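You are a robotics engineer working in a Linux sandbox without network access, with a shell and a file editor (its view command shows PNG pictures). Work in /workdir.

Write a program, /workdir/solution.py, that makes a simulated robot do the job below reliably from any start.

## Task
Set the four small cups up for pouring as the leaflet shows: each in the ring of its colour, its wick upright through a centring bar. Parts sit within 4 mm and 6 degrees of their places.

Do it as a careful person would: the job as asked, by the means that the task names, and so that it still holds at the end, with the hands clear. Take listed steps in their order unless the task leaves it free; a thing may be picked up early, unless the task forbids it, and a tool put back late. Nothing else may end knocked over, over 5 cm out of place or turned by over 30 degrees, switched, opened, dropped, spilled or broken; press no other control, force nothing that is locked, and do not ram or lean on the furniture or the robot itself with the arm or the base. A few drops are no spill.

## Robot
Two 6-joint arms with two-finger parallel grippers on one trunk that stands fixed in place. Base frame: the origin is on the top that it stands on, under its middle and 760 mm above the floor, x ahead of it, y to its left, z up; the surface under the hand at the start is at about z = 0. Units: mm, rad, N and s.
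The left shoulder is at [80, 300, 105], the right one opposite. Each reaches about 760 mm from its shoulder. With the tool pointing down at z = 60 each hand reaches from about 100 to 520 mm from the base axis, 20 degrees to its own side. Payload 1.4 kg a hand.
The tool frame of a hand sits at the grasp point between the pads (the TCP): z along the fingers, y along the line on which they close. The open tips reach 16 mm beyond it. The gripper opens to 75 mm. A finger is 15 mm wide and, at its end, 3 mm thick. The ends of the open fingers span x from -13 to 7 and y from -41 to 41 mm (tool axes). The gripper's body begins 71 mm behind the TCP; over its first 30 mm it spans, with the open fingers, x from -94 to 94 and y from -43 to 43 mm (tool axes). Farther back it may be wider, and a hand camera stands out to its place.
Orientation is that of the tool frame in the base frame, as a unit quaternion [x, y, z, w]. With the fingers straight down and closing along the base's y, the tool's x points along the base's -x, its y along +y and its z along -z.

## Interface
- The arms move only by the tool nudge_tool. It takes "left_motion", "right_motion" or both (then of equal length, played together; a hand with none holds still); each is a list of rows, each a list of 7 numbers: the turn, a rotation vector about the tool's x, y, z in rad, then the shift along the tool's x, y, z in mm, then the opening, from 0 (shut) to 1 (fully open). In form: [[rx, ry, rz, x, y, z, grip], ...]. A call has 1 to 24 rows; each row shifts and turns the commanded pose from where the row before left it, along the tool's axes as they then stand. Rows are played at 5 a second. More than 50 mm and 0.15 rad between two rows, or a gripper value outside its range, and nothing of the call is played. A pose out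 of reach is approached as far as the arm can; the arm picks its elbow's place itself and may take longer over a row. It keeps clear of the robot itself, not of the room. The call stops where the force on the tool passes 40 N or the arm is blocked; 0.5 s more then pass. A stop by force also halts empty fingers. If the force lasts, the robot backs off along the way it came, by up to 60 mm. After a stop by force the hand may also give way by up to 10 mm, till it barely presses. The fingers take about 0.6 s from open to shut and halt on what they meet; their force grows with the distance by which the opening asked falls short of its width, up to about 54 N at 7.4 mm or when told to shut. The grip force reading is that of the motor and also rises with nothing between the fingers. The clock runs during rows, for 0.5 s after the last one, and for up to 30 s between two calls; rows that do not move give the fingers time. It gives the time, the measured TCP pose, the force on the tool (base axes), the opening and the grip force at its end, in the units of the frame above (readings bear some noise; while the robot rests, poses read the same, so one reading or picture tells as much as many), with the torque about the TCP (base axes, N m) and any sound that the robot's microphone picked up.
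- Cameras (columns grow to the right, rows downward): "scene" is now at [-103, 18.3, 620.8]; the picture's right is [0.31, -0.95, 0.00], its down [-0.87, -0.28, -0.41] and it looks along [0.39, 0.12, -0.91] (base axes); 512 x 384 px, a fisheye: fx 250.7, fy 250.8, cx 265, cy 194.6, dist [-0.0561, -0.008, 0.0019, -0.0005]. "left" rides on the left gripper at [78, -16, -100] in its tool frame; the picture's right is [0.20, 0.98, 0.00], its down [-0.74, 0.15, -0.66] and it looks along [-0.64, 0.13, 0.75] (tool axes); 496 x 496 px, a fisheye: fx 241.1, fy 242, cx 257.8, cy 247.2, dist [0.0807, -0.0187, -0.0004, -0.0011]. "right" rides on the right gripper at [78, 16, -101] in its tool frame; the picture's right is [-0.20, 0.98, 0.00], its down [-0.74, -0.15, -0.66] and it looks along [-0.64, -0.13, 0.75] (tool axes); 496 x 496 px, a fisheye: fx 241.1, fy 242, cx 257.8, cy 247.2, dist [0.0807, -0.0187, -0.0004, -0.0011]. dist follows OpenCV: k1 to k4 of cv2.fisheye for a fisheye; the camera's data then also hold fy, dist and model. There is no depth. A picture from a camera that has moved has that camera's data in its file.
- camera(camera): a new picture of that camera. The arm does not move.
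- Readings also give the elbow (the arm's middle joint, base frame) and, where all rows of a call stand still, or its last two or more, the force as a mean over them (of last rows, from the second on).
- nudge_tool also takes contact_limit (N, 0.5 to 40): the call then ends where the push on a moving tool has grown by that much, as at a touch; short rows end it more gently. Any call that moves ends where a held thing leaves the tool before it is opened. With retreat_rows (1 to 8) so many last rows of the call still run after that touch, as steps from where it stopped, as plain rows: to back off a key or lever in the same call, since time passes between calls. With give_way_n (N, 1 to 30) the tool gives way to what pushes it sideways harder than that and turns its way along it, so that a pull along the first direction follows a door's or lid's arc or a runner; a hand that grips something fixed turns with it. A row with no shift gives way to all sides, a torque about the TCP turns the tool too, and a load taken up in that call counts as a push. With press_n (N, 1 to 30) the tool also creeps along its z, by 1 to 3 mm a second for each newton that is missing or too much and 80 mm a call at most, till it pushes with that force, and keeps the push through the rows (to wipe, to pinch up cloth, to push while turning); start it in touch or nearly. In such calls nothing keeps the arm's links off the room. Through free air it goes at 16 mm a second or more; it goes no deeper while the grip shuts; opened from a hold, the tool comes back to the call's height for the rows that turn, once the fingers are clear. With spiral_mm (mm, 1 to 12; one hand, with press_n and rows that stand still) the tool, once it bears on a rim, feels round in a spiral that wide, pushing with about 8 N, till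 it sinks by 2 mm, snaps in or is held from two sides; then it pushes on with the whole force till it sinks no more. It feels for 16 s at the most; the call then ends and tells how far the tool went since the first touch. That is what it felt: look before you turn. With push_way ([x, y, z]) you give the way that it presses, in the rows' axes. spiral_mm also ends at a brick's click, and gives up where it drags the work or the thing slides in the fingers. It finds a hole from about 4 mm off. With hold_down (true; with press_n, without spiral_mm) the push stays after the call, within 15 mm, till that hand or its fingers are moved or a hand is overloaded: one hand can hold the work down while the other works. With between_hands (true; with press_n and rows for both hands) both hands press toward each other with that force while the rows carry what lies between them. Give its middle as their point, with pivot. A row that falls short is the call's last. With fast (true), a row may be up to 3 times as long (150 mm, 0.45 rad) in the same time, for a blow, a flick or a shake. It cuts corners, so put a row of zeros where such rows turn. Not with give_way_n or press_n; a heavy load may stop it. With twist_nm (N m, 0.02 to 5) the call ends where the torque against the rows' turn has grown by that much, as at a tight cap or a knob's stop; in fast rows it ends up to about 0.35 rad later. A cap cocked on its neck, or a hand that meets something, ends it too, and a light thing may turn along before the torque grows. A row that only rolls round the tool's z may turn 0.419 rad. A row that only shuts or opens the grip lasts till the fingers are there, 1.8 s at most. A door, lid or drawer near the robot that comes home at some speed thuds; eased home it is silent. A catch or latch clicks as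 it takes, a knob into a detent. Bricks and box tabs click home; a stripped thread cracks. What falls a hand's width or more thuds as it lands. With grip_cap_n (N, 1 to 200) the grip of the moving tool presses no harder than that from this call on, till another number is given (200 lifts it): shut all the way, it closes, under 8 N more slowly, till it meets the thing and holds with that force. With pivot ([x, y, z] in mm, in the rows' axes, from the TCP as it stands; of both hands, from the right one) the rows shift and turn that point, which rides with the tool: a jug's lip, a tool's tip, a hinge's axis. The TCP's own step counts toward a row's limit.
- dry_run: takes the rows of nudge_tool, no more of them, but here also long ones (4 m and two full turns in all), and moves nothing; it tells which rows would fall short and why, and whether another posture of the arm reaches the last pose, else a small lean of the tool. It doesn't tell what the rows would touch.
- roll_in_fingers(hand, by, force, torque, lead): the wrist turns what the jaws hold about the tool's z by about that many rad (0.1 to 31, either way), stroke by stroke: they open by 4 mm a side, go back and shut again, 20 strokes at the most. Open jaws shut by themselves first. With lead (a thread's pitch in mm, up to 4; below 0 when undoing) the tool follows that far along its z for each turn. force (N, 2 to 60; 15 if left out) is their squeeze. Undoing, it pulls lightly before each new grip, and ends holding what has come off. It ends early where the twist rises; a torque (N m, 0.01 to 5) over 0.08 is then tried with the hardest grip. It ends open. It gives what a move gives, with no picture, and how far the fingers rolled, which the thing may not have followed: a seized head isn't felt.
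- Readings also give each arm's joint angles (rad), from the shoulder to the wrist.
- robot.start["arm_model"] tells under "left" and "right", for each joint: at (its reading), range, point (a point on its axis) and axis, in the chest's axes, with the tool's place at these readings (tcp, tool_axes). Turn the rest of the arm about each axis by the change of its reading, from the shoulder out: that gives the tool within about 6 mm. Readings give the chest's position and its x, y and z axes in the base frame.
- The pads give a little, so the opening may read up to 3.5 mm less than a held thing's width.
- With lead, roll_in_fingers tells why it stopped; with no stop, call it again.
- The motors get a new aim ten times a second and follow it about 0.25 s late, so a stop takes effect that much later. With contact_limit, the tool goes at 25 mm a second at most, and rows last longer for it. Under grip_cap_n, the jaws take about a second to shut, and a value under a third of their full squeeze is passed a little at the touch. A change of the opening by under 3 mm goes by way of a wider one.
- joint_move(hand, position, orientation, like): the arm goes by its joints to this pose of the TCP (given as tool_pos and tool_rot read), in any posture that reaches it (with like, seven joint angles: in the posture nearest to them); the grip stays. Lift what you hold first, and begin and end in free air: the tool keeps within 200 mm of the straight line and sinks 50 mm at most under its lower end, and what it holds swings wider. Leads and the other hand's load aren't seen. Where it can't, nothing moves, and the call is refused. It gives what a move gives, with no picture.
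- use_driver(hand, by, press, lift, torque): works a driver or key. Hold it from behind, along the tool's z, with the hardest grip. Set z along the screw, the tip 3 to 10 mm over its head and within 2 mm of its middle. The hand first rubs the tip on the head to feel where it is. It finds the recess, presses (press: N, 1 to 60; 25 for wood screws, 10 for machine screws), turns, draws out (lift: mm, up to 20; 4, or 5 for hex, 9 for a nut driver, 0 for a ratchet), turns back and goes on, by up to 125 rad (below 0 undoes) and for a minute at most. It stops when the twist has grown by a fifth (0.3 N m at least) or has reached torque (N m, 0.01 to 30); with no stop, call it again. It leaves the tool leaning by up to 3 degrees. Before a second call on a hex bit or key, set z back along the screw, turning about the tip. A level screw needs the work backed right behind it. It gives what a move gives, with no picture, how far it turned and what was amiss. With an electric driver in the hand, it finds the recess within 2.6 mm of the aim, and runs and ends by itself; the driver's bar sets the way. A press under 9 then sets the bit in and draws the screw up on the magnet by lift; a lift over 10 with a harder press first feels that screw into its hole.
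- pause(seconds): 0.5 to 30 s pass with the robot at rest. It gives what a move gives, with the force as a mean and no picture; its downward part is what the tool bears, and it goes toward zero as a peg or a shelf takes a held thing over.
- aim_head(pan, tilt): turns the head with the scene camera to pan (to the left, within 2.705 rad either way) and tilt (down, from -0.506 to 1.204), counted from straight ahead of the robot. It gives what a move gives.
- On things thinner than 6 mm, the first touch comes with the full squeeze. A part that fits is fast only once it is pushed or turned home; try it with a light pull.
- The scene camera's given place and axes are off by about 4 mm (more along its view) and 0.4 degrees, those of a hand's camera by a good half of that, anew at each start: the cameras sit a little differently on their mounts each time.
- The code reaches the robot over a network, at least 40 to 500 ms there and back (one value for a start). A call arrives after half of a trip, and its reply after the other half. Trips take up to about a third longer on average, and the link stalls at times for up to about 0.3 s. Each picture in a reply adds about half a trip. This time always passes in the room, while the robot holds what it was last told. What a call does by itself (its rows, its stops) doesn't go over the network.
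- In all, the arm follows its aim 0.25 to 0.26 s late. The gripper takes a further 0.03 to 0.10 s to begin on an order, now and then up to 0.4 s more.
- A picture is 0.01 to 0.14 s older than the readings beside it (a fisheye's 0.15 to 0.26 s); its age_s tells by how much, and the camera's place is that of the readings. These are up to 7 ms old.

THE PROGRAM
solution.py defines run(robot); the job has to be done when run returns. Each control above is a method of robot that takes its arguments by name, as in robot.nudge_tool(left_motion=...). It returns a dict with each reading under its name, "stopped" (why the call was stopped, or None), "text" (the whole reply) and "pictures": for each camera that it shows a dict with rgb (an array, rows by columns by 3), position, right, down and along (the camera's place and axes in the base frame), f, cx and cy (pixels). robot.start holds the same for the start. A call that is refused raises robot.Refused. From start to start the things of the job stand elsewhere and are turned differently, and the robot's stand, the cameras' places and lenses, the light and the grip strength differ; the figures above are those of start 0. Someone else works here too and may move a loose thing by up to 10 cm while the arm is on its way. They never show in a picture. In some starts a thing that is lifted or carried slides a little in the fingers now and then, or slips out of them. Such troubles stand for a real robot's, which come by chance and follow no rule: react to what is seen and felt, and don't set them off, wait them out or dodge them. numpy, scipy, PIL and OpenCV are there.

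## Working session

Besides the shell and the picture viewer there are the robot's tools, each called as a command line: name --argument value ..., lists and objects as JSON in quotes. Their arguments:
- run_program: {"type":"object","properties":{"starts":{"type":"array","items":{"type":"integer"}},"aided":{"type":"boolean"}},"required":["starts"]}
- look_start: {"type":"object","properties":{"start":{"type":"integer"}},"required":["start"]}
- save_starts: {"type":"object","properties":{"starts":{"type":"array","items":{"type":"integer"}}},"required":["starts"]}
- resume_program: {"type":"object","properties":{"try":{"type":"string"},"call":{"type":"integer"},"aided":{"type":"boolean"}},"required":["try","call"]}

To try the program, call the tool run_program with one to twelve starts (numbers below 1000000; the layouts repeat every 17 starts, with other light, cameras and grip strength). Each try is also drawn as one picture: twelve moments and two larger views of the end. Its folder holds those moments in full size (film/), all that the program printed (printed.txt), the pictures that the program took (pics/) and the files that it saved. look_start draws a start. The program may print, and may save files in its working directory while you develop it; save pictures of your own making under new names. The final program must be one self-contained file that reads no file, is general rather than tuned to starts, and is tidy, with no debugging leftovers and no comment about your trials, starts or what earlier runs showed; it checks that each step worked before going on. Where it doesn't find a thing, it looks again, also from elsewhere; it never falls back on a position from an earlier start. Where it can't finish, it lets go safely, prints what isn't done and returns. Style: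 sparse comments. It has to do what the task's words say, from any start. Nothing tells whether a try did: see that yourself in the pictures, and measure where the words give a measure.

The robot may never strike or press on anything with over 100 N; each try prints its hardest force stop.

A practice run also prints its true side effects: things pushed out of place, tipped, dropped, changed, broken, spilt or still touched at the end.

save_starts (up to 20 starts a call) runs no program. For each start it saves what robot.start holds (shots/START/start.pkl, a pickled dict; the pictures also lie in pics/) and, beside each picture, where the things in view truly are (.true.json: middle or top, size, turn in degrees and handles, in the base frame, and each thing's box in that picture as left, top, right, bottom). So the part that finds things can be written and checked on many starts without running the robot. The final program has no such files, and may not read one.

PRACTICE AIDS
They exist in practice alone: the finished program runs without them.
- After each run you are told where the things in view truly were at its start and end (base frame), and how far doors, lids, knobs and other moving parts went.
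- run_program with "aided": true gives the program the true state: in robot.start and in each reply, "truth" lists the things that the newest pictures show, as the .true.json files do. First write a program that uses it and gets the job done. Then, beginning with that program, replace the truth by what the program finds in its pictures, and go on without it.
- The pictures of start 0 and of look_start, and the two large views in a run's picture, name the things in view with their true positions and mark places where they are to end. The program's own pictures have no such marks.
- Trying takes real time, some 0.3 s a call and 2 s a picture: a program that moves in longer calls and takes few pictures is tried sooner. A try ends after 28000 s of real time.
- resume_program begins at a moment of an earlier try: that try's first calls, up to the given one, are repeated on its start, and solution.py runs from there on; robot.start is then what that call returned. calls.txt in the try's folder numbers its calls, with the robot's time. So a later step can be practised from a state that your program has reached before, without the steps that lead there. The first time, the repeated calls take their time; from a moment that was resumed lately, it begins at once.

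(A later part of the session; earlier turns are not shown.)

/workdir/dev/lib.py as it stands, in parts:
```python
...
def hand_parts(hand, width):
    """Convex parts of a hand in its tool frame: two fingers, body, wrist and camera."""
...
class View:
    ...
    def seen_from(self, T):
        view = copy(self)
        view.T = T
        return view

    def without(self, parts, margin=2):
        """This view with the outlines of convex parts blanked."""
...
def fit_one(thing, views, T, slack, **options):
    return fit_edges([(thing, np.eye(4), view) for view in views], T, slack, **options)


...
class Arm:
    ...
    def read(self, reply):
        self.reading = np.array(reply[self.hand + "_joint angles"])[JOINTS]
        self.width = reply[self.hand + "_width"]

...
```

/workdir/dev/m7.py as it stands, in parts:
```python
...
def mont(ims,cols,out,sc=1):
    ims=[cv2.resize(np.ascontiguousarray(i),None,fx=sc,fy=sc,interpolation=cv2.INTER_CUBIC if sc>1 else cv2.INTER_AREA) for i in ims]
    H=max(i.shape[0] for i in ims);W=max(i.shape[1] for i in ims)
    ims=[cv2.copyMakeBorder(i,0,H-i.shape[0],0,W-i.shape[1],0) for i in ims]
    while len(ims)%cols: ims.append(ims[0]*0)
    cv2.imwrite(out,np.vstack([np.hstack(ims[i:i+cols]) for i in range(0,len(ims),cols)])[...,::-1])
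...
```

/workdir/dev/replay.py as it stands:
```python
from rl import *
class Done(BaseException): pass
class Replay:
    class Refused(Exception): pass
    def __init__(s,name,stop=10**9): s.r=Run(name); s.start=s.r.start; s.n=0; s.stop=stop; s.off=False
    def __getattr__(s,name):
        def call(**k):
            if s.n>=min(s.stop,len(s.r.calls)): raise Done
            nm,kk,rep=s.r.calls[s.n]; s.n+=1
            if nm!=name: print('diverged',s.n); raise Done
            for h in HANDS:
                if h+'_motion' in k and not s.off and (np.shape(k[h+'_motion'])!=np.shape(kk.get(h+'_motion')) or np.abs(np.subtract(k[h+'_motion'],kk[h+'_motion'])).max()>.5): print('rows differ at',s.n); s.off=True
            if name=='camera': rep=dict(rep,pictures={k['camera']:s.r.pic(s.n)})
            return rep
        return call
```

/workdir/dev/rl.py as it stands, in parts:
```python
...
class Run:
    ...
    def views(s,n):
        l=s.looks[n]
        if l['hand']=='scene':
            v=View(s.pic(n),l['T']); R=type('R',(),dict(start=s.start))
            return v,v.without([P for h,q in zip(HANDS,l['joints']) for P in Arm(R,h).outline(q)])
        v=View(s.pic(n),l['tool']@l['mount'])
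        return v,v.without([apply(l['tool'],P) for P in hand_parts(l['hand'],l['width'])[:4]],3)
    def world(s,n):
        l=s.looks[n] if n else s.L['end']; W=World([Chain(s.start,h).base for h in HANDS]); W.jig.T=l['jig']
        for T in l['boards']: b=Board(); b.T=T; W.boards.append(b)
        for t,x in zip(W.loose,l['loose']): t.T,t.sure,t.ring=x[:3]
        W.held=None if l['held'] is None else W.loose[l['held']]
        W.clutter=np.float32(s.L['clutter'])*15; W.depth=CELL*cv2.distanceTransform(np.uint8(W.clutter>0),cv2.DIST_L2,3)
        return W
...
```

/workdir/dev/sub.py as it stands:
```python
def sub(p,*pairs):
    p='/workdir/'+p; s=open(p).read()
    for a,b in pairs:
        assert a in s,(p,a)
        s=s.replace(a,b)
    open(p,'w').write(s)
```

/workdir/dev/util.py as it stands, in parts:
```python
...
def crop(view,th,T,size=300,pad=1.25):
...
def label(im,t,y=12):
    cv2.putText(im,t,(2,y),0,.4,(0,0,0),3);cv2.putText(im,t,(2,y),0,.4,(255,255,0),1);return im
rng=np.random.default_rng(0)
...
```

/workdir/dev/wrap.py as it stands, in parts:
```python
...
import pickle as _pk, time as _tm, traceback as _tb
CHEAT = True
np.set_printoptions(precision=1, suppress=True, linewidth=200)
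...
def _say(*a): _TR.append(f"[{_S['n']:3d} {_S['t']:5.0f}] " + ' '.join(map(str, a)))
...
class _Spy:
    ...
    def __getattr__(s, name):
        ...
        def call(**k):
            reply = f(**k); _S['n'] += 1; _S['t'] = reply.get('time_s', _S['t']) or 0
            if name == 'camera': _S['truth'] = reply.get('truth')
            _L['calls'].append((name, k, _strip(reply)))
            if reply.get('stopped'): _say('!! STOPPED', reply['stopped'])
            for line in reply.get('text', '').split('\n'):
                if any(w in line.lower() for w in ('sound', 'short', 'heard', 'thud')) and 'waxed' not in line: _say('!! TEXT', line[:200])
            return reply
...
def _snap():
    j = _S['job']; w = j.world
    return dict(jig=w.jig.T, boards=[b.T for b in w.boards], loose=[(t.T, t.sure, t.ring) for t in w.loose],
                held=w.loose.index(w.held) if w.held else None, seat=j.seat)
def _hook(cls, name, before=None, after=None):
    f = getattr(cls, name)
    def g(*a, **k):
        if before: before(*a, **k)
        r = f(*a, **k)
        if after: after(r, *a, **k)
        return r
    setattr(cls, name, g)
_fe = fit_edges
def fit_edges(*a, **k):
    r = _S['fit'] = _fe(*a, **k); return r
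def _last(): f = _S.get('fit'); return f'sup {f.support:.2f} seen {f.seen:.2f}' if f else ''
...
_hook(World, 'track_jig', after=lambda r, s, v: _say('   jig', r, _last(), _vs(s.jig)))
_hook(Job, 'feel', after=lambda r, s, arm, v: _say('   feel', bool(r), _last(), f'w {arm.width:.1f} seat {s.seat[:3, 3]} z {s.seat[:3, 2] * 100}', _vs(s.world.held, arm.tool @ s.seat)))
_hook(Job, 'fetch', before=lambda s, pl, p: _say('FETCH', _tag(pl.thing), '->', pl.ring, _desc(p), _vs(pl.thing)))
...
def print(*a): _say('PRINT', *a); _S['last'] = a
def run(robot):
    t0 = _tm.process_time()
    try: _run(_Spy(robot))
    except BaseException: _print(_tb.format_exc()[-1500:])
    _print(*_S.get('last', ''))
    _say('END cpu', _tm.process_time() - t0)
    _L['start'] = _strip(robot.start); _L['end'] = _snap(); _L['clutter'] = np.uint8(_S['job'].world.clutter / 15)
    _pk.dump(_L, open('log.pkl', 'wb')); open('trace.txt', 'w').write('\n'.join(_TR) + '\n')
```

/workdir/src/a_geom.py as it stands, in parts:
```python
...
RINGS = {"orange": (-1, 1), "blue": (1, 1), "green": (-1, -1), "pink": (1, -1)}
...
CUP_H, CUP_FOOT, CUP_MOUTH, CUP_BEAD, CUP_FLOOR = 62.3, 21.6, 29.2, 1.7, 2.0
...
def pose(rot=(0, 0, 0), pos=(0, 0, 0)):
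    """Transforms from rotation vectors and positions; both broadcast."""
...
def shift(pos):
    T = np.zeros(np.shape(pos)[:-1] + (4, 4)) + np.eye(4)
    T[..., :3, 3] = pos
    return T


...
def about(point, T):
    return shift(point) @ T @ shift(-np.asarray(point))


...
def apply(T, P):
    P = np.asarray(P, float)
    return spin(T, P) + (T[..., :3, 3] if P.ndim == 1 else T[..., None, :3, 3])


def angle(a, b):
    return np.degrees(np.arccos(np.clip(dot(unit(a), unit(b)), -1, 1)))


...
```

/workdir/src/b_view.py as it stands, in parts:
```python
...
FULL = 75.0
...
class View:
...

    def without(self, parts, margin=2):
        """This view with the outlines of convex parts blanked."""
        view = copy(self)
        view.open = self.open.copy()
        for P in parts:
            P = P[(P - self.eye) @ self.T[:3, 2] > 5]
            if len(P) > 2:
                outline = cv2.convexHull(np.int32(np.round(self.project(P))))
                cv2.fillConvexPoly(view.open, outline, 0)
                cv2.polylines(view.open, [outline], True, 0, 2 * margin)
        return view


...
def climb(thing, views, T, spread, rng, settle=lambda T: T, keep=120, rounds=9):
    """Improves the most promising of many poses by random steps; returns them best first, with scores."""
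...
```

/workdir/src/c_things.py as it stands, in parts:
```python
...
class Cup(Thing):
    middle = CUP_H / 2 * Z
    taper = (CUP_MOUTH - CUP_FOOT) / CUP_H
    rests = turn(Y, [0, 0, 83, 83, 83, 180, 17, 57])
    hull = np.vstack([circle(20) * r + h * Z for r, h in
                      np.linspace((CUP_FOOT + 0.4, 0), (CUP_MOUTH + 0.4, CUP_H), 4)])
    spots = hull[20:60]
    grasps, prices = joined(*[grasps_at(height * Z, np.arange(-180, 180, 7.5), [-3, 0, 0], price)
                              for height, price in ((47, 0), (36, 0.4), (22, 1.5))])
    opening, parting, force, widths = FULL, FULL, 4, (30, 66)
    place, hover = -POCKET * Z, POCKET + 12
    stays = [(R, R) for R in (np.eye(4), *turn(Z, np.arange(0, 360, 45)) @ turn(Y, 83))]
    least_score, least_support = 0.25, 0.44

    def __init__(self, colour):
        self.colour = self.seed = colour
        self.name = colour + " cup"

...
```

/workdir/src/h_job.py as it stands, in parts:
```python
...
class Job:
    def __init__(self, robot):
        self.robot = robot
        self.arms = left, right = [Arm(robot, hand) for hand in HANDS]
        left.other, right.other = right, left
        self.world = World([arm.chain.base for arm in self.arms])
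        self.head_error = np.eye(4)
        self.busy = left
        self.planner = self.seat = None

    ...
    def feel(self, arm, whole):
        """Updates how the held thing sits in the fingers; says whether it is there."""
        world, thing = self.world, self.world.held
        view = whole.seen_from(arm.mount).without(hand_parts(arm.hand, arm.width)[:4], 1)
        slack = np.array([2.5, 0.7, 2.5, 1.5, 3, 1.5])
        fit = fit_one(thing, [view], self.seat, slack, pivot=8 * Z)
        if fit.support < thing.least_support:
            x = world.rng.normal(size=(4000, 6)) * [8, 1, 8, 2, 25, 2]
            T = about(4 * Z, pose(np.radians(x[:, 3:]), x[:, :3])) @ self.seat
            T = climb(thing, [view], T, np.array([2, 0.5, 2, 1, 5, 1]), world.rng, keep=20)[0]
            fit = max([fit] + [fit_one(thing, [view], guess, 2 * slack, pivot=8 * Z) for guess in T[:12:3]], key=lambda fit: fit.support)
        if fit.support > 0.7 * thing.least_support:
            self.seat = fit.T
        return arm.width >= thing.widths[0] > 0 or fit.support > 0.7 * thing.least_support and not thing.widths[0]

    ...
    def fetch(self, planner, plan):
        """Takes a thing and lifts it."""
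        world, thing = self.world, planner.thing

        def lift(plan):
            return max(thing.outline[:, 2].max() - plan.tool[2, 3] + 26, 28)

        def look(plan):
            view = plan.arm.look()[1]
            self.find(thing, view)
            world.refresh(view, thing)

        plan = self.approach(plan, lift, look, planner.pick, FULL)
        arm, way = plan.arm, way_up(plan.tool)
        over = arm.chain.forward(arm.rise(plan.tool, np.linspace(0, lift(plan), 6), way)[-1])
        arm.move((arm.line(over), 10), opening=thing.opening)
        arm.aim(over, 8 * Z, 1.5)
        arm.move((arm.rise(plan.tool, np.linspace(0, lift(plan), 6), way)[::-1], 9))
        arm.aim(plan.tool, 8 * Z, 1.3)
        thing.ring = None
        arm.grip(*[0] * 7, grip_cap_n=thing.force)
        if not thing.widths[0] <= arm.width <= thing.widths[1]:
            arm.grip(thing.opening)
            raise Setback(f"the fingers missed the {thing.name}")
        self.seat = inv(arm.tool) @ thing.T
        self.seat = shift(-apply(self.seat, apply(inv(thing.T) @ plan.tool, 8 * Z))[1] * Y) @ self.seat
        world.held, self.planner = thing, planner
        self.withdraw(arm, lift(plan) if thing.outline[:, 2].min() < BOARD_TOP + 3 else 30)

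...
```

run_program --starts '[1,5,8,12,0,4]' --aided true

```text
start 1: the program ran to its end; ended at 1819 s after 835 calls; force stops 0; side effects: none; picture: runs/011_start1/film.png
truly, at the start (base frame, mm): pouring jig middle [269.0, -35.0, 14.0], turned -86.0 degrees; small casting cup middle [212.0, 140.0, 40.0], turned -133.0 degrees; short waxed wick middle [220.0, -348.0, 52.0], turned -90.0 degrees; wick centring bar middle [126.0, -182.0, 6.0], turned 84.0 degrees; small casting cup middle [270.0, 252.0, 40.0], turned -50.0 degrees; short waxed wick middle [280.0, -348.0, 52.0], turned -90.0 degrees; wick centring bar middle [280.0, -250.0, 15.0], turned -95.0 degrees; small casting cup middle [403.0, 147.0, 40.0], turned 24.0 degrees; short waxed wick middle [340.0, -348.0, 52.0], turned -90.0 degrees; wick centring bar middle [487.0, -350.0, 6.0], turned 40.0 degrees; small casting cup middle [424.0, 269.0, 40.0], turned 34.0 degrees; short waxed wick middle [400.0, -348.0, 52.0], turned -90.0 degrees; wick centring bar middle [387.0, -382.0, 15.0], turned 4.0 degrees; wick bar board middle [310.0, -290.0, 5.0], turned -90.0 degrees; craft stick middle [382.0, 415.0, 1.0], turned -66.0 degrees; casting cup board middle [307.0, 186.0, 5.0], turned -91.0 degrees
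truly, at the end (base frame, mm): pouring jig middle [269.0, -35.0, 14.0], turned -86.0 degrees; small casting cup middle [391.0, -263.0, 40.0], turned 25.0 degrees; short waxed wick middle [220.0, -348.0, 52.0], turned -90.0 degrees; wick centring bar middle [126.0, -182.0, 6.0], turned 84.0 degrees; small casting cup middle [319.0, -79.0, 41.0], turned 82.0 degrees; short waxed wick middle [280.0, -348.0, 52.0], turned -90.0 degrees; wick centring bar middle [280.0, -250.0, 15.0], turned -95.0 degrees; small casting cup middle [223.0, -1.0, 47.0], turned 137.0 degrees; short waxed wick middle [340.0, -348.0, 52.0], turned -90.0 degrees; wick centring bar middle [487.0, -350.0, 6.0], turned 40.0 degrees; small casting cup middle [232.0, -78.0, 48.0], turned -2.0 degrees; wick centring bar middle [387.0, -382.0, 15.0], turned 4.0 degrees; sponge middle [25.0, -680.0, 16.0]; craft stick middle [270.0, 435.0, 1.0], turned -92.0 degrees; kitchen scale tare button middle [-36.0, 725.0, 19.0], slid to -0.0 (shut 0.0, open 2.0); craft stick middle [282.0, 424.0, 1.0], turned -91.0 degrees
truly, parts that move: kitchen scale tare button slides from 0 (shut) to 2 (open) mm: -0 at the start, -0 to -0 on the way, -0 at the end
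not in place: orange cup, green cup, pink cup, wick, wick, wick, wick, bar, bar, bar, bar

start 5: the program ran to its end; ended at 1244 s after 496 calls; force stops 0; side effects: none; picture: runs/011_start5/film.png
truly, at the start (base frame, mm): pouring jig middle [228.0, 105.0, 14.0], turned -88.0 degrees; small casting cup middle [356.0, 357.0, 40.0], turned -93.0 degrees; short waxed wick middle [226.0, -218.0, 52.0], turned -87.0 degrees; wick centring bar middle [181.0, -112.0, 15.0], turned 67.0 degrees; small casting cup middle [274.0, 270.0, 40.0], turned -120.0 degrees; short waxed wick middle [286.0, -215.0, 52.0], turned -87.0 degrees; wick centring bar middle [294.0, -170.0, 15.0], turned 11.0 degrees; short waxed wick middle [345.0, -211.0, 52.0], turned -87.0 degrees; wick centring bar middle [477.0, -238.0, 6.0], turned -93.0 degrees; small casting cup middle [382.0, 434.0, 40.0], turned 7.0 degrees; short waxed wick middle [405.0, -208.0, 52.0], turned -87.0 degrees; wick centring bar middle [433.0, -75.0, 15.0], turned -161.0 degrees; casting cup board middle [320.0, 347.0, 5.0], turned -90.0 degrees; steel wax pitcher middle [413.0, -426.0, 48.0], turned 60.0 degrees; left hot plate heat dial middle [523.0, -395.0, 43.0], turned to 210.0 degrees (shut 210.0, open 0.0); wick bar board middle [312.0, -155.0, 5.0], turned -87.0 degrees
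truly, at the end (base frame, mm): pouring jig middle [228.0, 105.0, 14.0], turned -88.0 degrees; small casting cup middle [254.0, 156.0, 59.0], turned -55.0 degrees; short waxed wick middle [226.0, -218.0, 52.0], turned -87.0 degrees; wick centring bar middle [181.0, -112.0, 15.0], turned 67.0 degrees; small casting cup middle [270.0, 99.0, 59.0], turned 76.0 degrees; short waxed wick middle [286.0, -215.0, 52.0], turned -87.0 degrees; wick centring bar middle [294.0, -170.0, 15.0], turned 11.0 degrees; small casting cup middle [187.0, 155.0, 48.0], turned -88.0 degrees; short waxed wick middle [345.0, -211.0, 52.0], turned -87.0 degrees; wick centring bar middle [477.0, -238.0, 6.0], turned -93.0 degrees; small casting cup middle [172.0, 59.0, 48.0], turned 80.0 degrees; wick centring bar middle [433.0, -75.0, 15.0], turned -161.0 degrees; sponge middle [25.0, -530.0, 16.0]; candle snuffer middle [58.0, -670.0, 15.0], turned 174.0 degrees; trivet middle [250.0, -610.0, 9.0], turned -85.0 degrees; craft stick middle [382.0, 565.0, 1.0], turned -66.0 degrees
truly, parts that move: left hot plate heat dial turns from 210 (shut) to 0 (open) degrees: 210 at the start, 210 to 210 on the way, 210 at the end; kitchen scale tare button slides from 0 (shut) to 2 (open) mm: -0 at the start, -0 to -0 on the way, -0 at the end
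not in place: orange cup, blue cup, green cup, wick, wick, wick, wick, bar, bar, bar, bar

start 8: the program ran to its end; ended at 1270 s after 657 calls; force stops 0; side effects: none; picture: runs/011_start8/film.png
truly, at the start (base frame, mm): pouring jig middle [249.0, 105.0, 14.0], turned -75.0 degrees; small casting cup middle [301.0, 317.0, 40.0], turned 163.0 degrees; short waxed wick middle [223.0, -241.0, 52.0], turned -85.0 degrees; wick centring bar middle [187.0, -174.0, 15.0], turned 82.0 degrees; small casting cup middle [174.0, 447.0, 40.0], turned 11.0 degrees; short waxed wick middle [282.0, -235.0, 52.0], turned -85.0 degrees; wick centring bar middle [308.0, -92.0, 15.0], turned -22.0 degrees; small casting cup middle [403.0, 349.0, 40.0], turned -13.0 degrees; short waxed wick middle [342.0, -230.0, 52.0], turned -85.0 degrees; wick centring bar middle [347.0, -153.0, 15.0], turned -158.0 degrees; small casting cup middle [408.0, 443.0, 40.0], turned -150.0 degrees; short waxed wick middle [402.0, -224.0, 52.0], turned -85.0 degrees; wick centring bar middle [468.0, -269.0, 6.0], turned 46.0 degrees; steel wax pitcher middle [413.0, -426.0, 48.0], turned 60.0 degrees; casting cup board middle [292.0, 382.0, 5.0], turned -91.0 degrees; wick bar board middle [307.0, -175.0, 5.0], turned -85.0 degrees
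truly, at the end (base frame, mm): pouring jig middle [249.0, 105.0, 14.0], turned -75.0 degrees; small casting cup middle [273.0, 190.0, 59.0], turned 37.0 degrees; short waxed wick middle [223.0, -241.0, 52.0], turned -85.0 degrees; wick centring bar middle [187.0, -174.0, 15.0], turned 82.0 degrees; small casting cup middle [306.0, 71.0, 41.0], turned 72.0 degrees; short waxed wick middle [282.0, -235.0, 52.0], turned -85.0 degrees; wick centring bar middle [308.0, -92.0, 15.0], turned -22.0 degrees; small casting cup middle [201.0, 141.0, 47.0], turned -23.0 degrees; wick centring bar middle [347.0, -153.0, 15.0], turned -158.0 degrees; small casting cup middle [206.0, 51.0, 47.0], turned -91.0 degrees; wick centring bar middle [468.0, -269.0, 6.0], turned 46.0 degrees; sponge middle [25.0, -530.0, 16.0]; candle snuffer middle [58.0, -670.0, 15.0], turned 174.0 degrees; trivet middle [250.0, -610.0, 9.0], turned -85.0 degrees; craft stick middle [312.0, 569.0, 1.0], turned -88.0 degrees; casting cup board middle [292.0, 382.0, 5.0], turned -91.0 degrees
truly, parts that move: left hot plate heat dial turns from 210 (shut) to 0 (open) degrees: 210 at the start, 210 to 210 on the way, 210 at the end; kitchen scale tare button slides from 0 (shut) to 2 (open) mm: -0 at the start, -0 to -0 on the way, -0 at the end
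not in place: orange cup, wick, wick, wick, wick, bar, bar, bar, bar

start 12: the program ran to its end; ended at 1172 s after 394 calls; force stops 0; side effects: none; picture: runs/011_start12/film.png
truly, at the start (base frame, mm): pouring jig middle [238.0, 94.0, 14.0], turned -77.0 degrees; small casting cup middle [235.0, 299.0, 40.0], turned -63.0 degrees; short waxed wick middle [220.0, -198.0, 52.0], turned -90.0 degrees; wick centring bar middle [190.0, -135.0, 15.0], turned 64.0 degrees; small casting cup middle [211.0, 462.0, 36.0], turned -65.0 degrees; short waxed wick middle [280.0, -198.0, 52.0], turned -90.0 degrees; wick centring bar middle [421.0, -68.0, 15.0], turned -66.0 degrees; small casting cup middle [403.0, 279.0, 40.0], turned 174.0 degrees; short waxed wick middle [340.0, -198.0, 52.0], turned -90.0 degrees; wick centring bar middle [505.0, -139.0, 6.0], turned -168.0 degrees; small casting cup middle [384.0, 388.0, 40.0], turned 28.0 degrees; short waxed wick middle [400.0, -198.0, 52.0], turned -90.0 degrees; wick centring bar middle [482.0, -240.0, 6.0], turned -58.0 degrees; steel wax pitcher middle [413.0, -426.0, 48.0], turned 60.0 degrees; casting cup board middle [311.0, 344.0, 5.0], turned -90.0 degrees; left hot plate heat dial middle [523.0, -395.0, 43.0], turned to 210.0 degrees (shut 210.0, open 0.0)
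truly, at the end (base frame, mm): pouring jig middle [238.0, 94.0, 14.0], turned -77.0 degrees; small casting cup middle [274.0, 150.0, 41.0], turned 143.0 degrees; short waxed wick middle [220.0, -198.0, 52.0], turned -90.0 degrees; wick centring bar middle [190.0, -135.0, 15.0], turned 64.0 degrees; small casting cup middle [296.0, 59.0, 41.0], turned 72.0 degrees; short waxed wick middle [280.0, -198.0, 52.0], turned -90.0 degrees; wick centring bar middle [421.0, -68.0, 15.0], turned -66.0 degrees; small casting cup middle [191.0, 124.0, 47.0], turned 130.0 degrees; short waxed wick middle [340.0, -198.0, 52.0], turned -90.0 degrees; wick centring bar middle [505.0, -139.0, 6.0], turned -168.0 degrees; small casting cup middle [198.0, 58.0, 59.0], turned -70.0 degrees; short waxed wick middle [400.0, -198.0, 52.0], turned -90.0 degrees; wick centring bar middle [482.0, -240.0, 6.0], turned -58.0 degrees; sponge middle [25.0, -530.0, 16.0]; candle snuffer middle [58.0, -670.0, 15.0], turned 174.0 degrees; trivet middle [250.0, -610.0, 9.0], turned -85.0 degrees
truly, parts that move: left hot plate heat dial turns from 210 (shut) to 0 (open) degrees: 210 at the start, 210 to 210 on the way, 210 at the end; right hot plate heat dial turns from 210 (shut) to 0 (open) degrees: 210 at the start, 210 to 210 on the way, 210 at the end; kitchen scale tare button slides from 0 (shut) to 2 (open) mm: -0 at the start, -0 to -0 on the way, -0 at the end
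not in place: blue cup, green cup, pink cup, wick, wick, wick, wick, bar, bar, bar, bar

start 0: the program ran to its end; ended at 1204 s after 544 calls; force stops 0; side effects: none; picture: runs/011_start0/film.png
truly, at the start (base frame, mm): pouring jig middle [256.0, 93.0, 14.0], turned -91.0 degrees; small casting cup middle [201.0, 283.0, 40.0], turned 160.0 degrees; short waxed wick middle [220.0, -198.0, 52.0], turned -90.0 degrees; wick centring bar middle [197.0, -121.0, 15.0], turned -139.0 degrees; small casting cup middle [207.0, 380.0, 40.0], turned 94.0 degrees; short waxed wick middle [280.0, -198.0, 52.0], turned -90.0 degrees; wick centring bar middle [340.0, -70.0, 15.0], turned -179.0 degrees; small casting cup middle [322.0, 265.0, 40.0], turned -161.0 degrees; short waxed wick middle [340.0, -198.0, 52.0], turned -90.0 degrees; wick centring bar middle [421.0, 75.0, 6.0], turned 63.0 degrees; small casting cup middle [477.0, 359.0, 35.0], turned -140.0 degrees; short waxed wick middle [400.0, -198.0, 52.0], turned -90.0 degrees; wick centring bar middle [420.0, -135.0, 15.0], turned 58.0 degrees; steel wax pitcher middle [413.0, -426.0, 48.0], turned 60.0 degrees; casting cup board middle [309.0, 345.0, 5.0], turned -96.0 degrees; left hot plate heat dial middle [523.0, -395.0, 43.0], turned to 210.0 degrees (shut 210.0, open 0.0)
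truly, at the end (base frame, mm): pouring jig middle [256.0, 93.0, 14.0], turned -91.0 degrees; small casting cup middle [239.0, 329.0, 40.0], turned -100.0 degrees; wick centring bar middle [197.0, -121.0, 15.0], turned -139.0 degrees; small casting cup middle [303.0, 44.0, 41.0], turned -110.0 degrees; wick centring bar middle [340.0, -70.0, 15.0], turned -179.0 degrees; small casting cup middle [201.0, 142.0, 47.0], turned 128.0 degrees; wick centring bar middle [421.0, 75.0, 6.0], turned 63.0 degrees; small casting cup middle [200.0, 40.0, 47.0], turned -119.0 degrees; wick centring bar middle [420.0, -135.0, 15.0], turned 58.0 degrees; sponge middle [25.0, -530.0, 16.0]; candle snuffer middle [58.0, -670.0, 15.0], turned 174.0 degrees; trivet middle [250.0, -610.0, 9.0], turned -85.0 degrees; craft stick middle [270.0, 585.0, 1.0], turned -92.0 degrees; craft stick middle [282.0, 574.0, 1.0], turned -91.0 degrees; craft stick middle [297.0, 591.0, 1.0], turned -90.0 degrees; craft stick middle [312.0, 569.0, 1.0], turned -88.0 degrees
truly, parts that move: left hot plate heat dial turns from 210 (shut) to 0 (open) degrees: 210 at the start, 210 to 210 on the way, 210 at the end; kitchen scale tare button slides from 0 (shut) to 2 (open) mm: -0 at the start, -0 to -0 on the way, -0 at the end
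not in place: orange cup, green cup, pink cup, wick, wick, wick, wick, bar, bar, bar, bar

start 4: the program ran to its end; ended at 636 s after 232 calls; force stops 0; side effects: none; picture: runs/011_start4/film.png
truly, at the start (base frame, mm): pouring jig middle [241.0, -212.0, 14.0], turned -87.0 degrees; small casting cup middle [212.0, 12.0, 40.0], turned 38.0 degrees; short waxed wick middle [220.0, -498.0, 52.0], turned -90.0 degrees; wick centring bar middle [68.0, -514.0, 6.0], turned -56.0 degrees; small casting cup middle [244.0, 146.0, 40.0], turned 76.0 degrees; short waxed wick middle [280.0, -498.0, 52.0], turned -90.0 degrees; wick centring bar middle [174.0, -461.0, 13.0], turned 4.0 degrees; small casting cup middle [459.0, 78.0, 36.0], turned 29.0 degrees; short waxed wick middle [340.0, -498.0, 52.0], turned -90.0 degrees; wick centring bar middle [323.0, -554.0, 8.0], turned -7.0 degrees; small casting cup middle [407.0, 234.0, 26.0], turned -4.0 degrees; wick centring bar middle [494.0, -504.0, 6.0], turned -55.0 degrees; craft stick middle [382.0, 265.0, 1.0], turned -66.0 degrees; craft stick middle [337.0, 297.0, 1.0], turned -81.0 degrees; craft stick middle [312.0, 269.0, 1.0], turned -88.0 degrees; craft stick middle [297.0, 291.0, 1.0], turned -90.0 degrees
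truly, at the end (base frame, mm): pouring jig middle [241.0, -212.0, 14.0], turned -87.0 degrees; small casting cup middle [212.0, 12.0, 40.0], turned 38.0 degrees; short waxed wick middle [220.0, -498.0, 52.0], turned -90.0 degrees; wick centring bar middle [68.0, -514.0, 6.0], turned -56.0 degrees; small casting cup middle [265.0, -258.0, 59.0], turned 35.0 degrees; short waxed wick middle [280.0, -498.0, 52.0], turned -90.0 degrees; wick centring bar middle [174.0, -461.0, 13.0], turned 4.0 degrees; small casting cup middle [459.0, 78.0, 36.0], turned 29.0 degrees; short waxed wick middle [340.0, -498.0, 52.0], turned -90.0 degrees; wick centring bar middle [323.0, -554.0, 8.0], turned -7.0 degrees; small casting cup middle [199.0, -252.0, 48.0], turned -39.0 degrees; short waxed wick middle [400.0, -498.0, 52.0], turned -90.0 degrees; wick centring bar middle [494.0, -504.0, 6.0], turned -55.0 degrees; kitchen scale middle [50.0, 630.0, 9.0], turned -90.0 degrees; kitchen scale tare button middle [-36.0, 575.0, 19.0], slid to -0.0 (shut 0.0, open 2.0); wick bar board middle [310.0, -440.0, 5.0], turned -90.0 degrees
truly, parts that move: kitchen scale tare button slides from 0 (shut) to 2 (open) mm: -0 at the start, -0 to -0 on the way, -0 at the end; left hot plate heat dial turns from 210 (shut) to 0 (open) degrees: 210 at the start, 210 to 210 on the way, 210 at the end
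not in place: orange cup, blue cup, green cup, pink cup, wick, wick, wick, wick, bar, bar, bar, bar
```

```bash
cd /workdir; cat > dev/tr.sh <<'E'
#!/bin/bash
# tr.sh run from to : compact trace (only the thing being handled)
awk -F'[][ ]+' -v a=$2 -v b=$3 '$2>=a && $2<=b' /workdir/runs/$1/trace.txt | awk '/FETCH/{n=$0; sub(/.*FETCH /,"",n); sub(/ .*/,"",n)} !/ track / || index($0," track " n " ")' | grep -v "search.*False\|DELIVER" | sed -E 's/\[ +/[/g; s/ +/ /g; s/ yaw -?[0-9.]+$//; s/true tilt/tt/; s/ final=False//' | cut -c1-${4:-175}
E
chmod +x dev/tr.sh; dev/tr.sh 011_start8 46 110
```

```text
[46 126] search wick0 True at [234.2 -242.1 52.9] tilt 0 yaw -82 | err [11.2 -1.1 0.9] tt 0
[46 126] search wick1 True at [294.1 -235.2 52.5] tilt 0 yaw -87 | err [12.1 -0.2 0.5] tt 0
[46 126] search wick2 True at [354. -227.7 52.2] tilt 0 yaw -87 | err [12. 2.3 0.2] tt 0
[46 126] search wick3 True at [413.7 -220.5 52.3] tilt 0 yaw -87 | err [11.7 3.5 0.3] tt 0
[46 126] search bar0 True at [197.2 -174.9 14.6] tilt 0 yaw 83 | err [10.2 -0.9 -0.4] tt 0
[46 126] search bar1 True at [315.9 -89.8 14.6] tilt 0 yaw -21 | err [7.9 2.2 -0.4] tt 0
[46 126] search bar2 True at [356.9 -149.8 14.5] tilt 0 yaw -157 | err [9.9 3.2 -0.5] tt 0
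[48 131] search blue cup True at [170.7 450.5 41.5] tilt 0 yaw 120 | err [-3.3 3.5 1.5] tt 0
[50 136] search bar3 True at [480. -264.5 5.5] tilt 0 yaw 48 | err [12. 4.5 -0.5] tt 0
[50 136] FETCH pink cup -> pink left c0.1 [400.8 450.1 55.6] lean 0 j6 90 j7 -4 m0.30 at [403.7 451.1 39.7] tilt 0 yaw -161 | err [-4.3 8.1 -0.3] tt 0
[54 152] track pink cup True sup 0.70 seen 1.00 at [399. 454.9 38.5] tilt 1 yaw -147 | err [-9. 11.9 -1.5] tt 0
[56 154] track pink cup True sup 0.72 seen 1.00 at [401.7 454.6 38.2] tilt 1 yaw -152 | err [-6.3 11.6 -1.8] tt 0
[56 154] approached left c0.4 [398.8 453.7 54.1] lean 1 j6 91 j7 -10 m0.31
[57 157] aimed [-0.9 0.2 -1.7]
[59 160] aimed [0.4 0.9 0.8]
[60 164] grip 0 w 47.9 f 3.1
[62 166] feel True sup 0.52 seen 0.61 w 47.9 seat [-8.8 1.6 66.8] z [-5.2 2. -99.8] at [409.5 458.8 60.4] tilt 3 yaw -149 | err [1.5 14.8 -20.6] tt 0
[64 172] feel True sup 0.38 seen 0.70 w 44.5 seat [-18. 4.2 76.7] z [-1.5 2.6 -100. ] at [226.6 42.8 111.4] tilt 2 yaw 139 | err [17.6 -13.2 -27.6] tt 2
[64 172] jig True sup 0.73 seen 0.93 at [250.8 105.5 28.6] tilt 0 yaw -74 | err [1.8 0.5 0.6] tt 0
[66 174] feel True sup 0.33 seen 0.72 w 44.5 seat [-19.1 4.8 76.8] z [-0.1 1.8 -100. ] at [216.9 46.1 69.1] tilt 1 yaw 136 | err [14.9 -14.9 -28.9] tt 2
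[66 174] jig True sup 0.73 seen 0.85 at [249.7 104.1 28.2] tilt 0 yaw -74 | err [0.7 -0.9 0.2] tt 0
[66 174] approached left c0.1 [203.5 61.3 84.2] lean 1 j6 91 j7 -5 m0.35 final=True
[69 178] aimed [-0.6 -0.5 0.3]
[73 184] aimed [-0.2 -0.6 0.9]
[74 186] grip 75 w 75.2 f 0.0
[76 189] grip 75 w 75.2 f 0.0
[77 189] jig True sup 0.74 seen 0.82 at [250.4 106.5 28.9] tilt 0 yaw -74 | err [1.4 1.5 0.9] tt 0
[77 189] track pink cup False sup 0.26 seen 1.00 at [218.1 48.4 39.3] tilt 0 yaw -74 | err [-4.9 7.4 -7.7] tt 52
[77 189] search pink cup True at [225. 42.1 48.7] tilt 55 yaw -38 | err [2. 1.1 1.7] tt 52
[77 189] => ring None in jig [34.1 -56.9 1.7]
[77 189] FETCH pink cup -> pink right c1.1 [233. 35.7 59. ] lean 25 j6 65 j7 84 m0.41 at [225. 42.1 48.7] tilt 55 yaw -38 | err [2. 1.1 1.7] tt 52
[82 208] track pink cup True sup 0.56 seen 1.00 at [224.9 42.2 44.1] tilt 53 yaw -39 | err [1.9 1.2 -2.9] tt 52
[84 210] track pink cup True sup 0.51 seen 1.00 at [224.8 42.2 44.3] tilt 53 yaw -39 | err [1.8 1.2 -2.7] tt 52
[84 210] approached right c1.1 [232.5 35.9 55. ] lean 23 j6 67 j7 85 m0.43
[88 216] aimed [0.4 0.8 0. ]
[92 223] aimed [0.1 0.4 -0.5]
[93 226] grip 0 w 46.1 f 4.5
[95 228] feel True sup 0.31 seen 0.73 w 46.2 seat [6.2 -2.5 53.2] z [-47.1 -0.2 -88.2] at [229.4 33.4 84.8] tilt 51 yaw -48 | err [7.4 -7.6 -18.2] tt 52
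[97 234] feel True sup 0.56 seen 0.59 w 46.2 seat [6.2 -2.7 53. ] z [-47.7 -0.5 -87.9] at [215.5 48.7 124.6] tilt 1 yaw 60 | err [13.5 17.7 -4.4] tt 1
[97 234] jig True sup 0.69 seen 0.69 at [250.2 107.4 28.8] tilt 0 yaw -74 | err [1.2 2.4 0.8] tt 0
[99 237] feel True sup 0.55 seen 0.62 w 46.2 seat [5.8 -2.9 53.4] z [-47.7 -0.6 -87.9] at [216.2 49.2 71.2] tilt 1 yaw 61 | err [13.2 18.2 -4.8] tt 1
[99 237] jig True sup 0.74 seen 0.49 at [249.9 108.4 28.6] tilt 0 yaw -74 | err [0.9 3.4 0.6] tt 0
[99 237] approached right c0.4 [207.1 32.6 57.3] lean 28 j6 90 j7 -0 m0.95 final=True
[100 238] aimed [-0.4 -0.3 0. ]
[104 246] aimed [2.2 2. 1.1]
[105 247] grip 75 w 75.1 f 0.0
[107 250] grip 75 w 75.1 f 0.0
[108 250] jig True sup 0.68 seen 0.72 at [251.1 108. 29.5] tilt 0 yaw -74 | err [2.1 3. 1.5] tt 0
[108 250] track pink cup False sup 0.29 seen 1.00 at [219.3 49.6 39.5] tilt 0 yaw -74 | err [16.3 20.6 -19.5] tt 0
[108 250] search pink cup True at [208.4 32.5 58.8] tilt 0 yaw -70 | err [5.4 3.5 -0.2] tt 0
[108 250] => ring None in jig [60.5 -62.4 -1.6]
[108 250] FETCH pink cup -> pink left c0.2 [206.8 35. 74.6] lean 0 j6 90 j7 5 m0.35 at [208.4 32.5 58.8] tilt 0 yaw -70 | err [5.4 3.5 -0.2] tt 0
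```

```bash
cd /workdir/dev; rm -f m.png; cat > w6.py <<'E'
from rl import *
def held_first(names,kind):
    for name in names:
        r=Run(name); prev=None
        for n,l in r.looks.items():
            if l['held'] is not None and prev is not None and prev['held'] is None and l['held']//4==kind: yield r,n,l
            prev=l
if __name__=='__main__':
    ims=[]
    for r,n,l in list(held_first(['011_start8','011_start0','011_start4','011_start12'],0))[::3][:12]:
        w,v=r.views(n); w=w.seen_from(l['mount']); c=Cup(list(RINGS)[l['held']])
        ims.append(label(crop(w,c,l['seat'],360,1.2),f"{r.dir[-7:]} {n} w{l['width']} {l['seat'][:3,3].round()}"))
    mont(ims,4,'m.png')
E
python w6.py
```

```text
(no output)
```

View /workdir/dev/m.png

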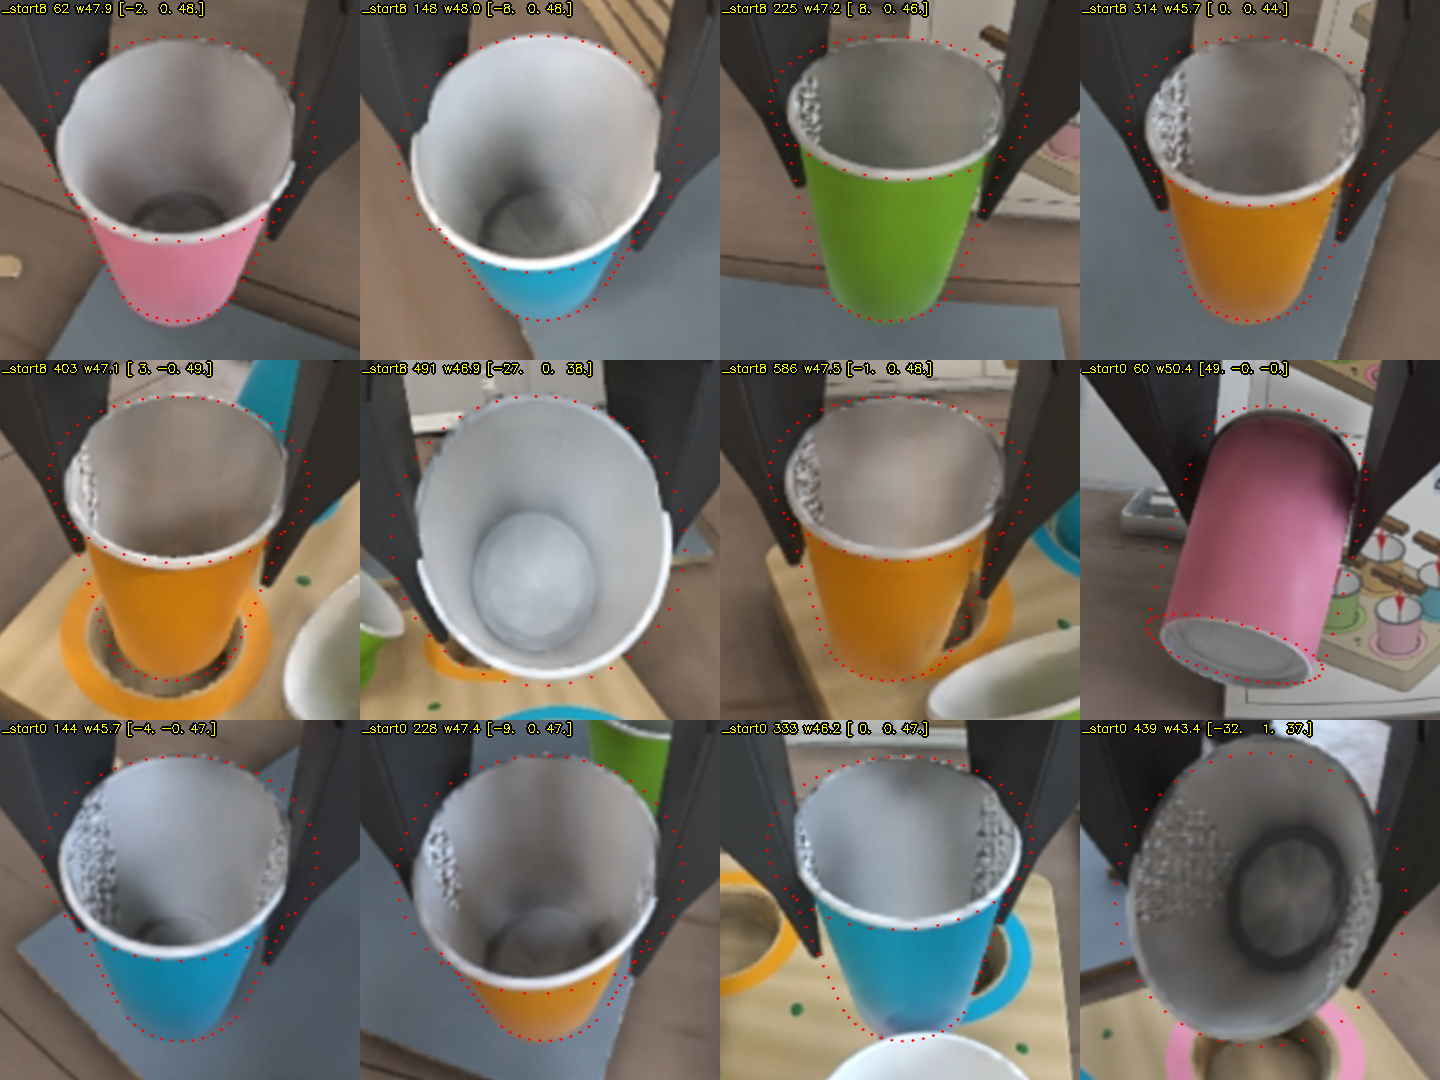

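```bash
cd /workdir/dev; cat > w7.py <<'E'
from w6 import *
def squashed(v,sy,sx=1):
    S=np.array([sx,sy,1.]); T=v.T.copy(); T[:3,:3]*=S[:,None]; T[:3,3]/=S; return v.seen_from(T)
out=[]
for r,n,l in list(held_first(['011_start8','011_start0','011_start4','011_start12','011_start1','011_start5'],0))[::2]:
    w,v=r.views(n); v=w.seen_from(l['mount']).without(hand_parts(l['hand'],l['width'])[:4],1); c=Cup(list(RINGS)[l['held']])
    ss=np.arange(.78,1.01,.015)
    F=[fit_one(c,[squashed(v,s)],l['seat'],np.array([1,.7,1,1,1,1]),pivot=8*Z) for s in ss]; i=np.argmax([f.support for f in F])
    g=fit_one(c,[squashed(v,(l['width']+3.5)/58.4)],l['seat'],np.array([2.5,.7,2.5,1.5,3,1.5]),pivot=8*Z)
    print(r.dir[-7:],n,l['width'],f'pitch {angle(l["seat"][:3,2],-Z):.0f} s {ss[i]:.3f} eq {ss[i]*58.4-l["width"]:.1f} sup {F[i].support:.2f} | {g.support:.2f}',apply(g.T,c.middle)-apply(l['seat'],c.middle),angle(g.T[:3,2],l['seat'][:3,2]).round(1))
E
python w7.py
```

```text
_start8 62 47.9 pitch 0 s 0.885 eq 3.8 sup 0.81 | 0.81 [ 1.71 -0.28 -0.46] 0.7
_start8 122 47.1 pitch 0 s 0.870 eq 3.7 sup 0.61 | 0.62 [1.02 0.25 0.37] 0.7
_start8 170 47.3 pitch 22 s 0.855 eq 2.6 sup 0.72 | 0.67 [-0.89  0.42 -1.08] 0.7
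_start8 225 47.2 pitch 15 s 0.855 eq 2.7 sup 0.76 | 0.73 [-0.2  -0.01  1.63] 0.7
_start8 282 48.1 pitch 37 s 0.885 eq 3.6 sup 0.89 | 0.90 [-0.03  0.15 -0.94] 0.7
_start8 339 47.5 pitch 45 s 0.840 eq 1.6 sup 0.68 | 0.59 [ 1.95  0.59 -0.57] 0.4
_start8 403 47.1 pitch 9 s 0.855 eq 2.8 sup 0.71 | 0.71 [-0.76  0.31  0.93] 1.9
_start8 464 47.5 pitch 30 s 0.840 eq 1.6 sup 0.56 | 0.72 [-0.97  0.27  1.93] 4.5
_start8 523 46.1 pitch 9 s 0.810 eq 1.2 sup 0.72 | 0.56 [-0.35  0.84  2.5 ] 0.8
_start8 586 47.5 pitch 8 s 0.855 eq 2.4 sup 0.69 | 0.66 [ 0.29 -0.05 -0.37] 0.7
_start8 644 47.0 pitch 45 s 0.780 eq -1.4 sup 0.42 | 0.39 [ 1.65 -0.04  1.24] 3.2
_start0 82 48.0 pitch 45 s 0.870 eq 2.8 sup 0.81 | 0.72 [-0.15 -0.65  1.27] 1.5
_start0 144 45.7 pitch 0 s 0.840 eq 3.4 sup 0.77 | 0.77 [ 0.29  1.03 -0.21] 1.6
_start0 200 48.4 pitch 22 s 0.855 eq 1.5 sup 0.70 | 0.61 [-1.    1.12  2.  ] 1.7
_start0 270 47.4 pitch 8 s 0.855 eq 2.5 sup 0.67 | 0.64 [-0.72 -0.24  0.83] 0.8
_start0 333 46.2 pitch 7 s 0.885 eq 5.5 sup 0.58 | 0.48 [-0.65 -0.88  0.71] 0.5
_start0 388 46.2 pitch 7 s 0.840 eq 2.9 sup 0.69 | 0.69 [ 0.23  0.18 -1.93] 0.8
_start0 464 47.6 pitch 23 s 0.870 eq 3.2 sup 0.64 | 0.63 [-1.36  0.08  0.01] 1.2
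_start0 525 44.0 pitch 30 s 0.825 eq 4.2 sup 0.88 | 0.87 [-0.1  -0.4  -0.36] 2.4
_start4 83 45.6 pitch 44 s 0.825 eq 2.6 sup 0.78 | 0.80 [-3.62  0.83  1.02] 2.1
_start4 198 46.6 pitch 45 s 0.840 eq 2.5 sup 0.60 | 0.54 [1.38 0.38 0.09] 1.2
start12 137 47.0 pitch 7 s 0.855 eq 2.9 sup 0.89 | 0.88 [ 0.28 -0.08  0.12] 0.7
start12 220 47.2 pitch 0 s 0.870 eq 3.6 sup 0.56 | 0.56 [ 1.11  0.13 -0.92] 0.2
start12 290 47.1 pitch 0 s 0.855 eq 2.8 sup 0.55 | 0.55 [-0.32 -0.18  0.29] 0.2
_start1 52 45.8 pitch 8 s 0.840 eq 3.3 sup 0.79 | 0.79 [-0.44 -0.73 -0.39] 0.7
_start1 107 48.2 pitch 22 s 0.885 eq 3.5 sup 0.59 | 0.59 [-0.28  0.33  1.74] 2.1
_start1 174 47.4 pitch 23 s 0.855 eq 2.5 sup 0.76 | 0.76 [-1.08  0.04  0.09] 1.2
_start1 232 45.5 pitch 67 s 0.855 eq 4.4 sup 0.32 | 0.39 [-2.47 -1.07  0.5 ] 4.2
_start1 292 46.4 pitch 22 s 0.840 eq 2.7 sup 0.69 | 0.75 [ 0.53  0.69 -1.14] 1.9
_start1 344 47.3 pitch 22 s 0.840 eq 1.8 sup 0.61 | 0.63 [-1.27 -0.17  2.93] 1.3
_start1 403 43.7 pitch 45 s 0.780 eq 1.9 sup 0.50 | 0.44 [2.44 0.95 0.86] 3.4
_start1 475 47.3 pitch 8 s 0.855 eq 2.6 sup 0.69 | 0.66 [-0.47 -0.91  0.22] 0.2
_start1 537 46.6 pitch 15 s 0.795 eq -0.2 sup 0.22 | 0.26 [-1.17 -0.39  2.54] 2.5
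_start1 593 46.0 pitch 23 s 0.855 eq 3.9 sup 0.70 | 0.70 [ 0.8  -0.34 -1.57] 1.0
_start1 656 47.0 pitch 0 s 0.870 eq 3.8 sup 0.48 | 0.47 [ 3.1   0.19 -5.32] 3.9
_start1 723 45.9 pitch 7 s 0.840 eq 3.2 sup 0.77 | 0.76 [-0.13  0.03 -0.48] 1.0
_start1 773 47.1 pitch 37 s 0.855 eq 2.8 sup 0.60 | 0.61 [-0.81  0.87  0.87] 2.2
_start5 63 47.4 pitch 0 s 0.855 eq 2.5 sup 0.80 | 0.77 [ 0.19  0.57 -0.62] 0.1
_start5 136 45.3 pitch 30 s 0.825 eq 2.9 sup 0.68 | 0.64 [ 1.97  1.34 -1.6 ] 2.6
_start5 190 45.9 pitch 15 s 0.780 eq -0.3 sup 0.23 | 0.17 [-0.17  0.42 -0.08] 0.7
_start5 287 49.7 pitch 30 s 0.885 eq 2.0 sup 0.72 | 0.61 [-0.15 -0.21  3.73] 1.2
_start5 402 48.2 pitch 30 s 0.885 eq 3.5 sup 0.66 | 0.67 [ 3.14  0.99 -0.07] 2.1
_start5 485 47.2 pitch 23 s 0.870 eq 3.6 sup 0.65 | 0.66 [ 3.37  1.47 -0.71] 2.2
```

```bash
cd /workdir/dev; python - <<'E'
from sub import sub
sub('src/b_view.py',('''    def without(self, parts, margin=2):''','''    def narrowed(self, share):
        """This view as if the room were widened along y, so that what is pressed to that share looks whole."""
        T = self.T.copy()
        T[1] *= [share, share, share, 1 / share]
        return self.seen_from(T)

    def without(self, parts, margin=2):'''))
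sub('src/c_things.py',("FULL, FULL, 4, (30, 66)","FULL, FULL, 3.5, (30, 66)"))
sub('src/h_job.py',("""        slack = np.array([2.5, 0.7, 2.5, 1.5, 3, 1.5])
        fit = fit_one(thing, [view], self.seat, slack, pivot=8 * Z)
        if fit.support < thing.least_support:
            x = world.rng.normal(size=(4000, 6)) * [8, 1, 8, 2, 25, 2]
            T = about(4 * Z, pose(np.radians(x[:, 3:]), x[:, :3])) @ self.seat
            T = climb(thing, [view], T, np.array([2, 0.5, 2, 1, 5, 1]), world.rng, keep=20)[0]
            fit = max([fit] + [fit_one(thing, [view], guess, 2 * slack, pivot=8 * Z) for guess in T[:12:3]], key=lambda fit: fit.support)
""","""        if thing in world.cups:
            view = view.narrowed(np.clip((arm.width + 3) / (2 * CUP_MOUTH), 0.7, 1))
        slack = np.array([2, 0.5, 2, 1.5, 3, 1.5])
        fit = fit_one(thing, [view], self.taken, slack, pivot=8 * Z)
        x = world.rng.normal(size=(2000, 6)) * [6, 0.4, 6, 1.5, 15, 1.5]
        T = about(4 * Z, pose(np.radians(x[:, 3:]), x[:, :3])) @ self.taken
        T = climb(thing, [view], T, np.array([2, 0.1, 2, 0.5, 4, 0.5]), world.rng, keep=12, rounds=6)[0]
        slid = max((fit_one(thing, [view], guess, slack, pivot=8 * Z) for guess in T[::4]), key=lambda fit: fit.support)
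        if slid.support > max(fit.support + 0.08, thing.least_support):
            fit, self.taken = slid, slid.T
"""),
("self.seat = shift(-apply(","self.seat = self.taken = shift(-apply("),
("self.planner = self.seat = None","self.planner = self.seat = self.taken = None"))
s=open('wrap.py').read()
s=s.replace("            reply = f(**k);","            if _S['n'] > MAXCALLS: raise RuntimeError('dev call limit')\n            reply = f(**k);").replace("CHEAT = True","CHEAT = True; MAXCALLS = 330")
s=s.replace("seat=j.seat)","seat=j.seat, taken=j.taken)").replace("_print(_tb.format_exc()[-1500:])","_print(_tb.format_exc()[-(30 if _S['n'] > MAXCALLS else 900):])")
s=s.replace("r = _S['fit'] = _fe(*a, **k); return r","r = _S['fit'] = _fe(*a, **k); _S.setdefault('all', []).append(r); return r")
s=s.replace("_hook(Job, 'feel', after=lambda r, s, arm, v: _say('   feel', bool(r), _last(),","_hook(Job, 'feel', before=lambda *a: _S.update(all=[]), after=lambda r, s, arm, v: _say('   feel', bool(r), 'sup', *[f'{f.support:.2f}' for f in _S['all']],")
open('wrap.py','w').write(s)
E
cd ..; ./build.sh dev; python -c "import solution"
```

```text
(no output)
```

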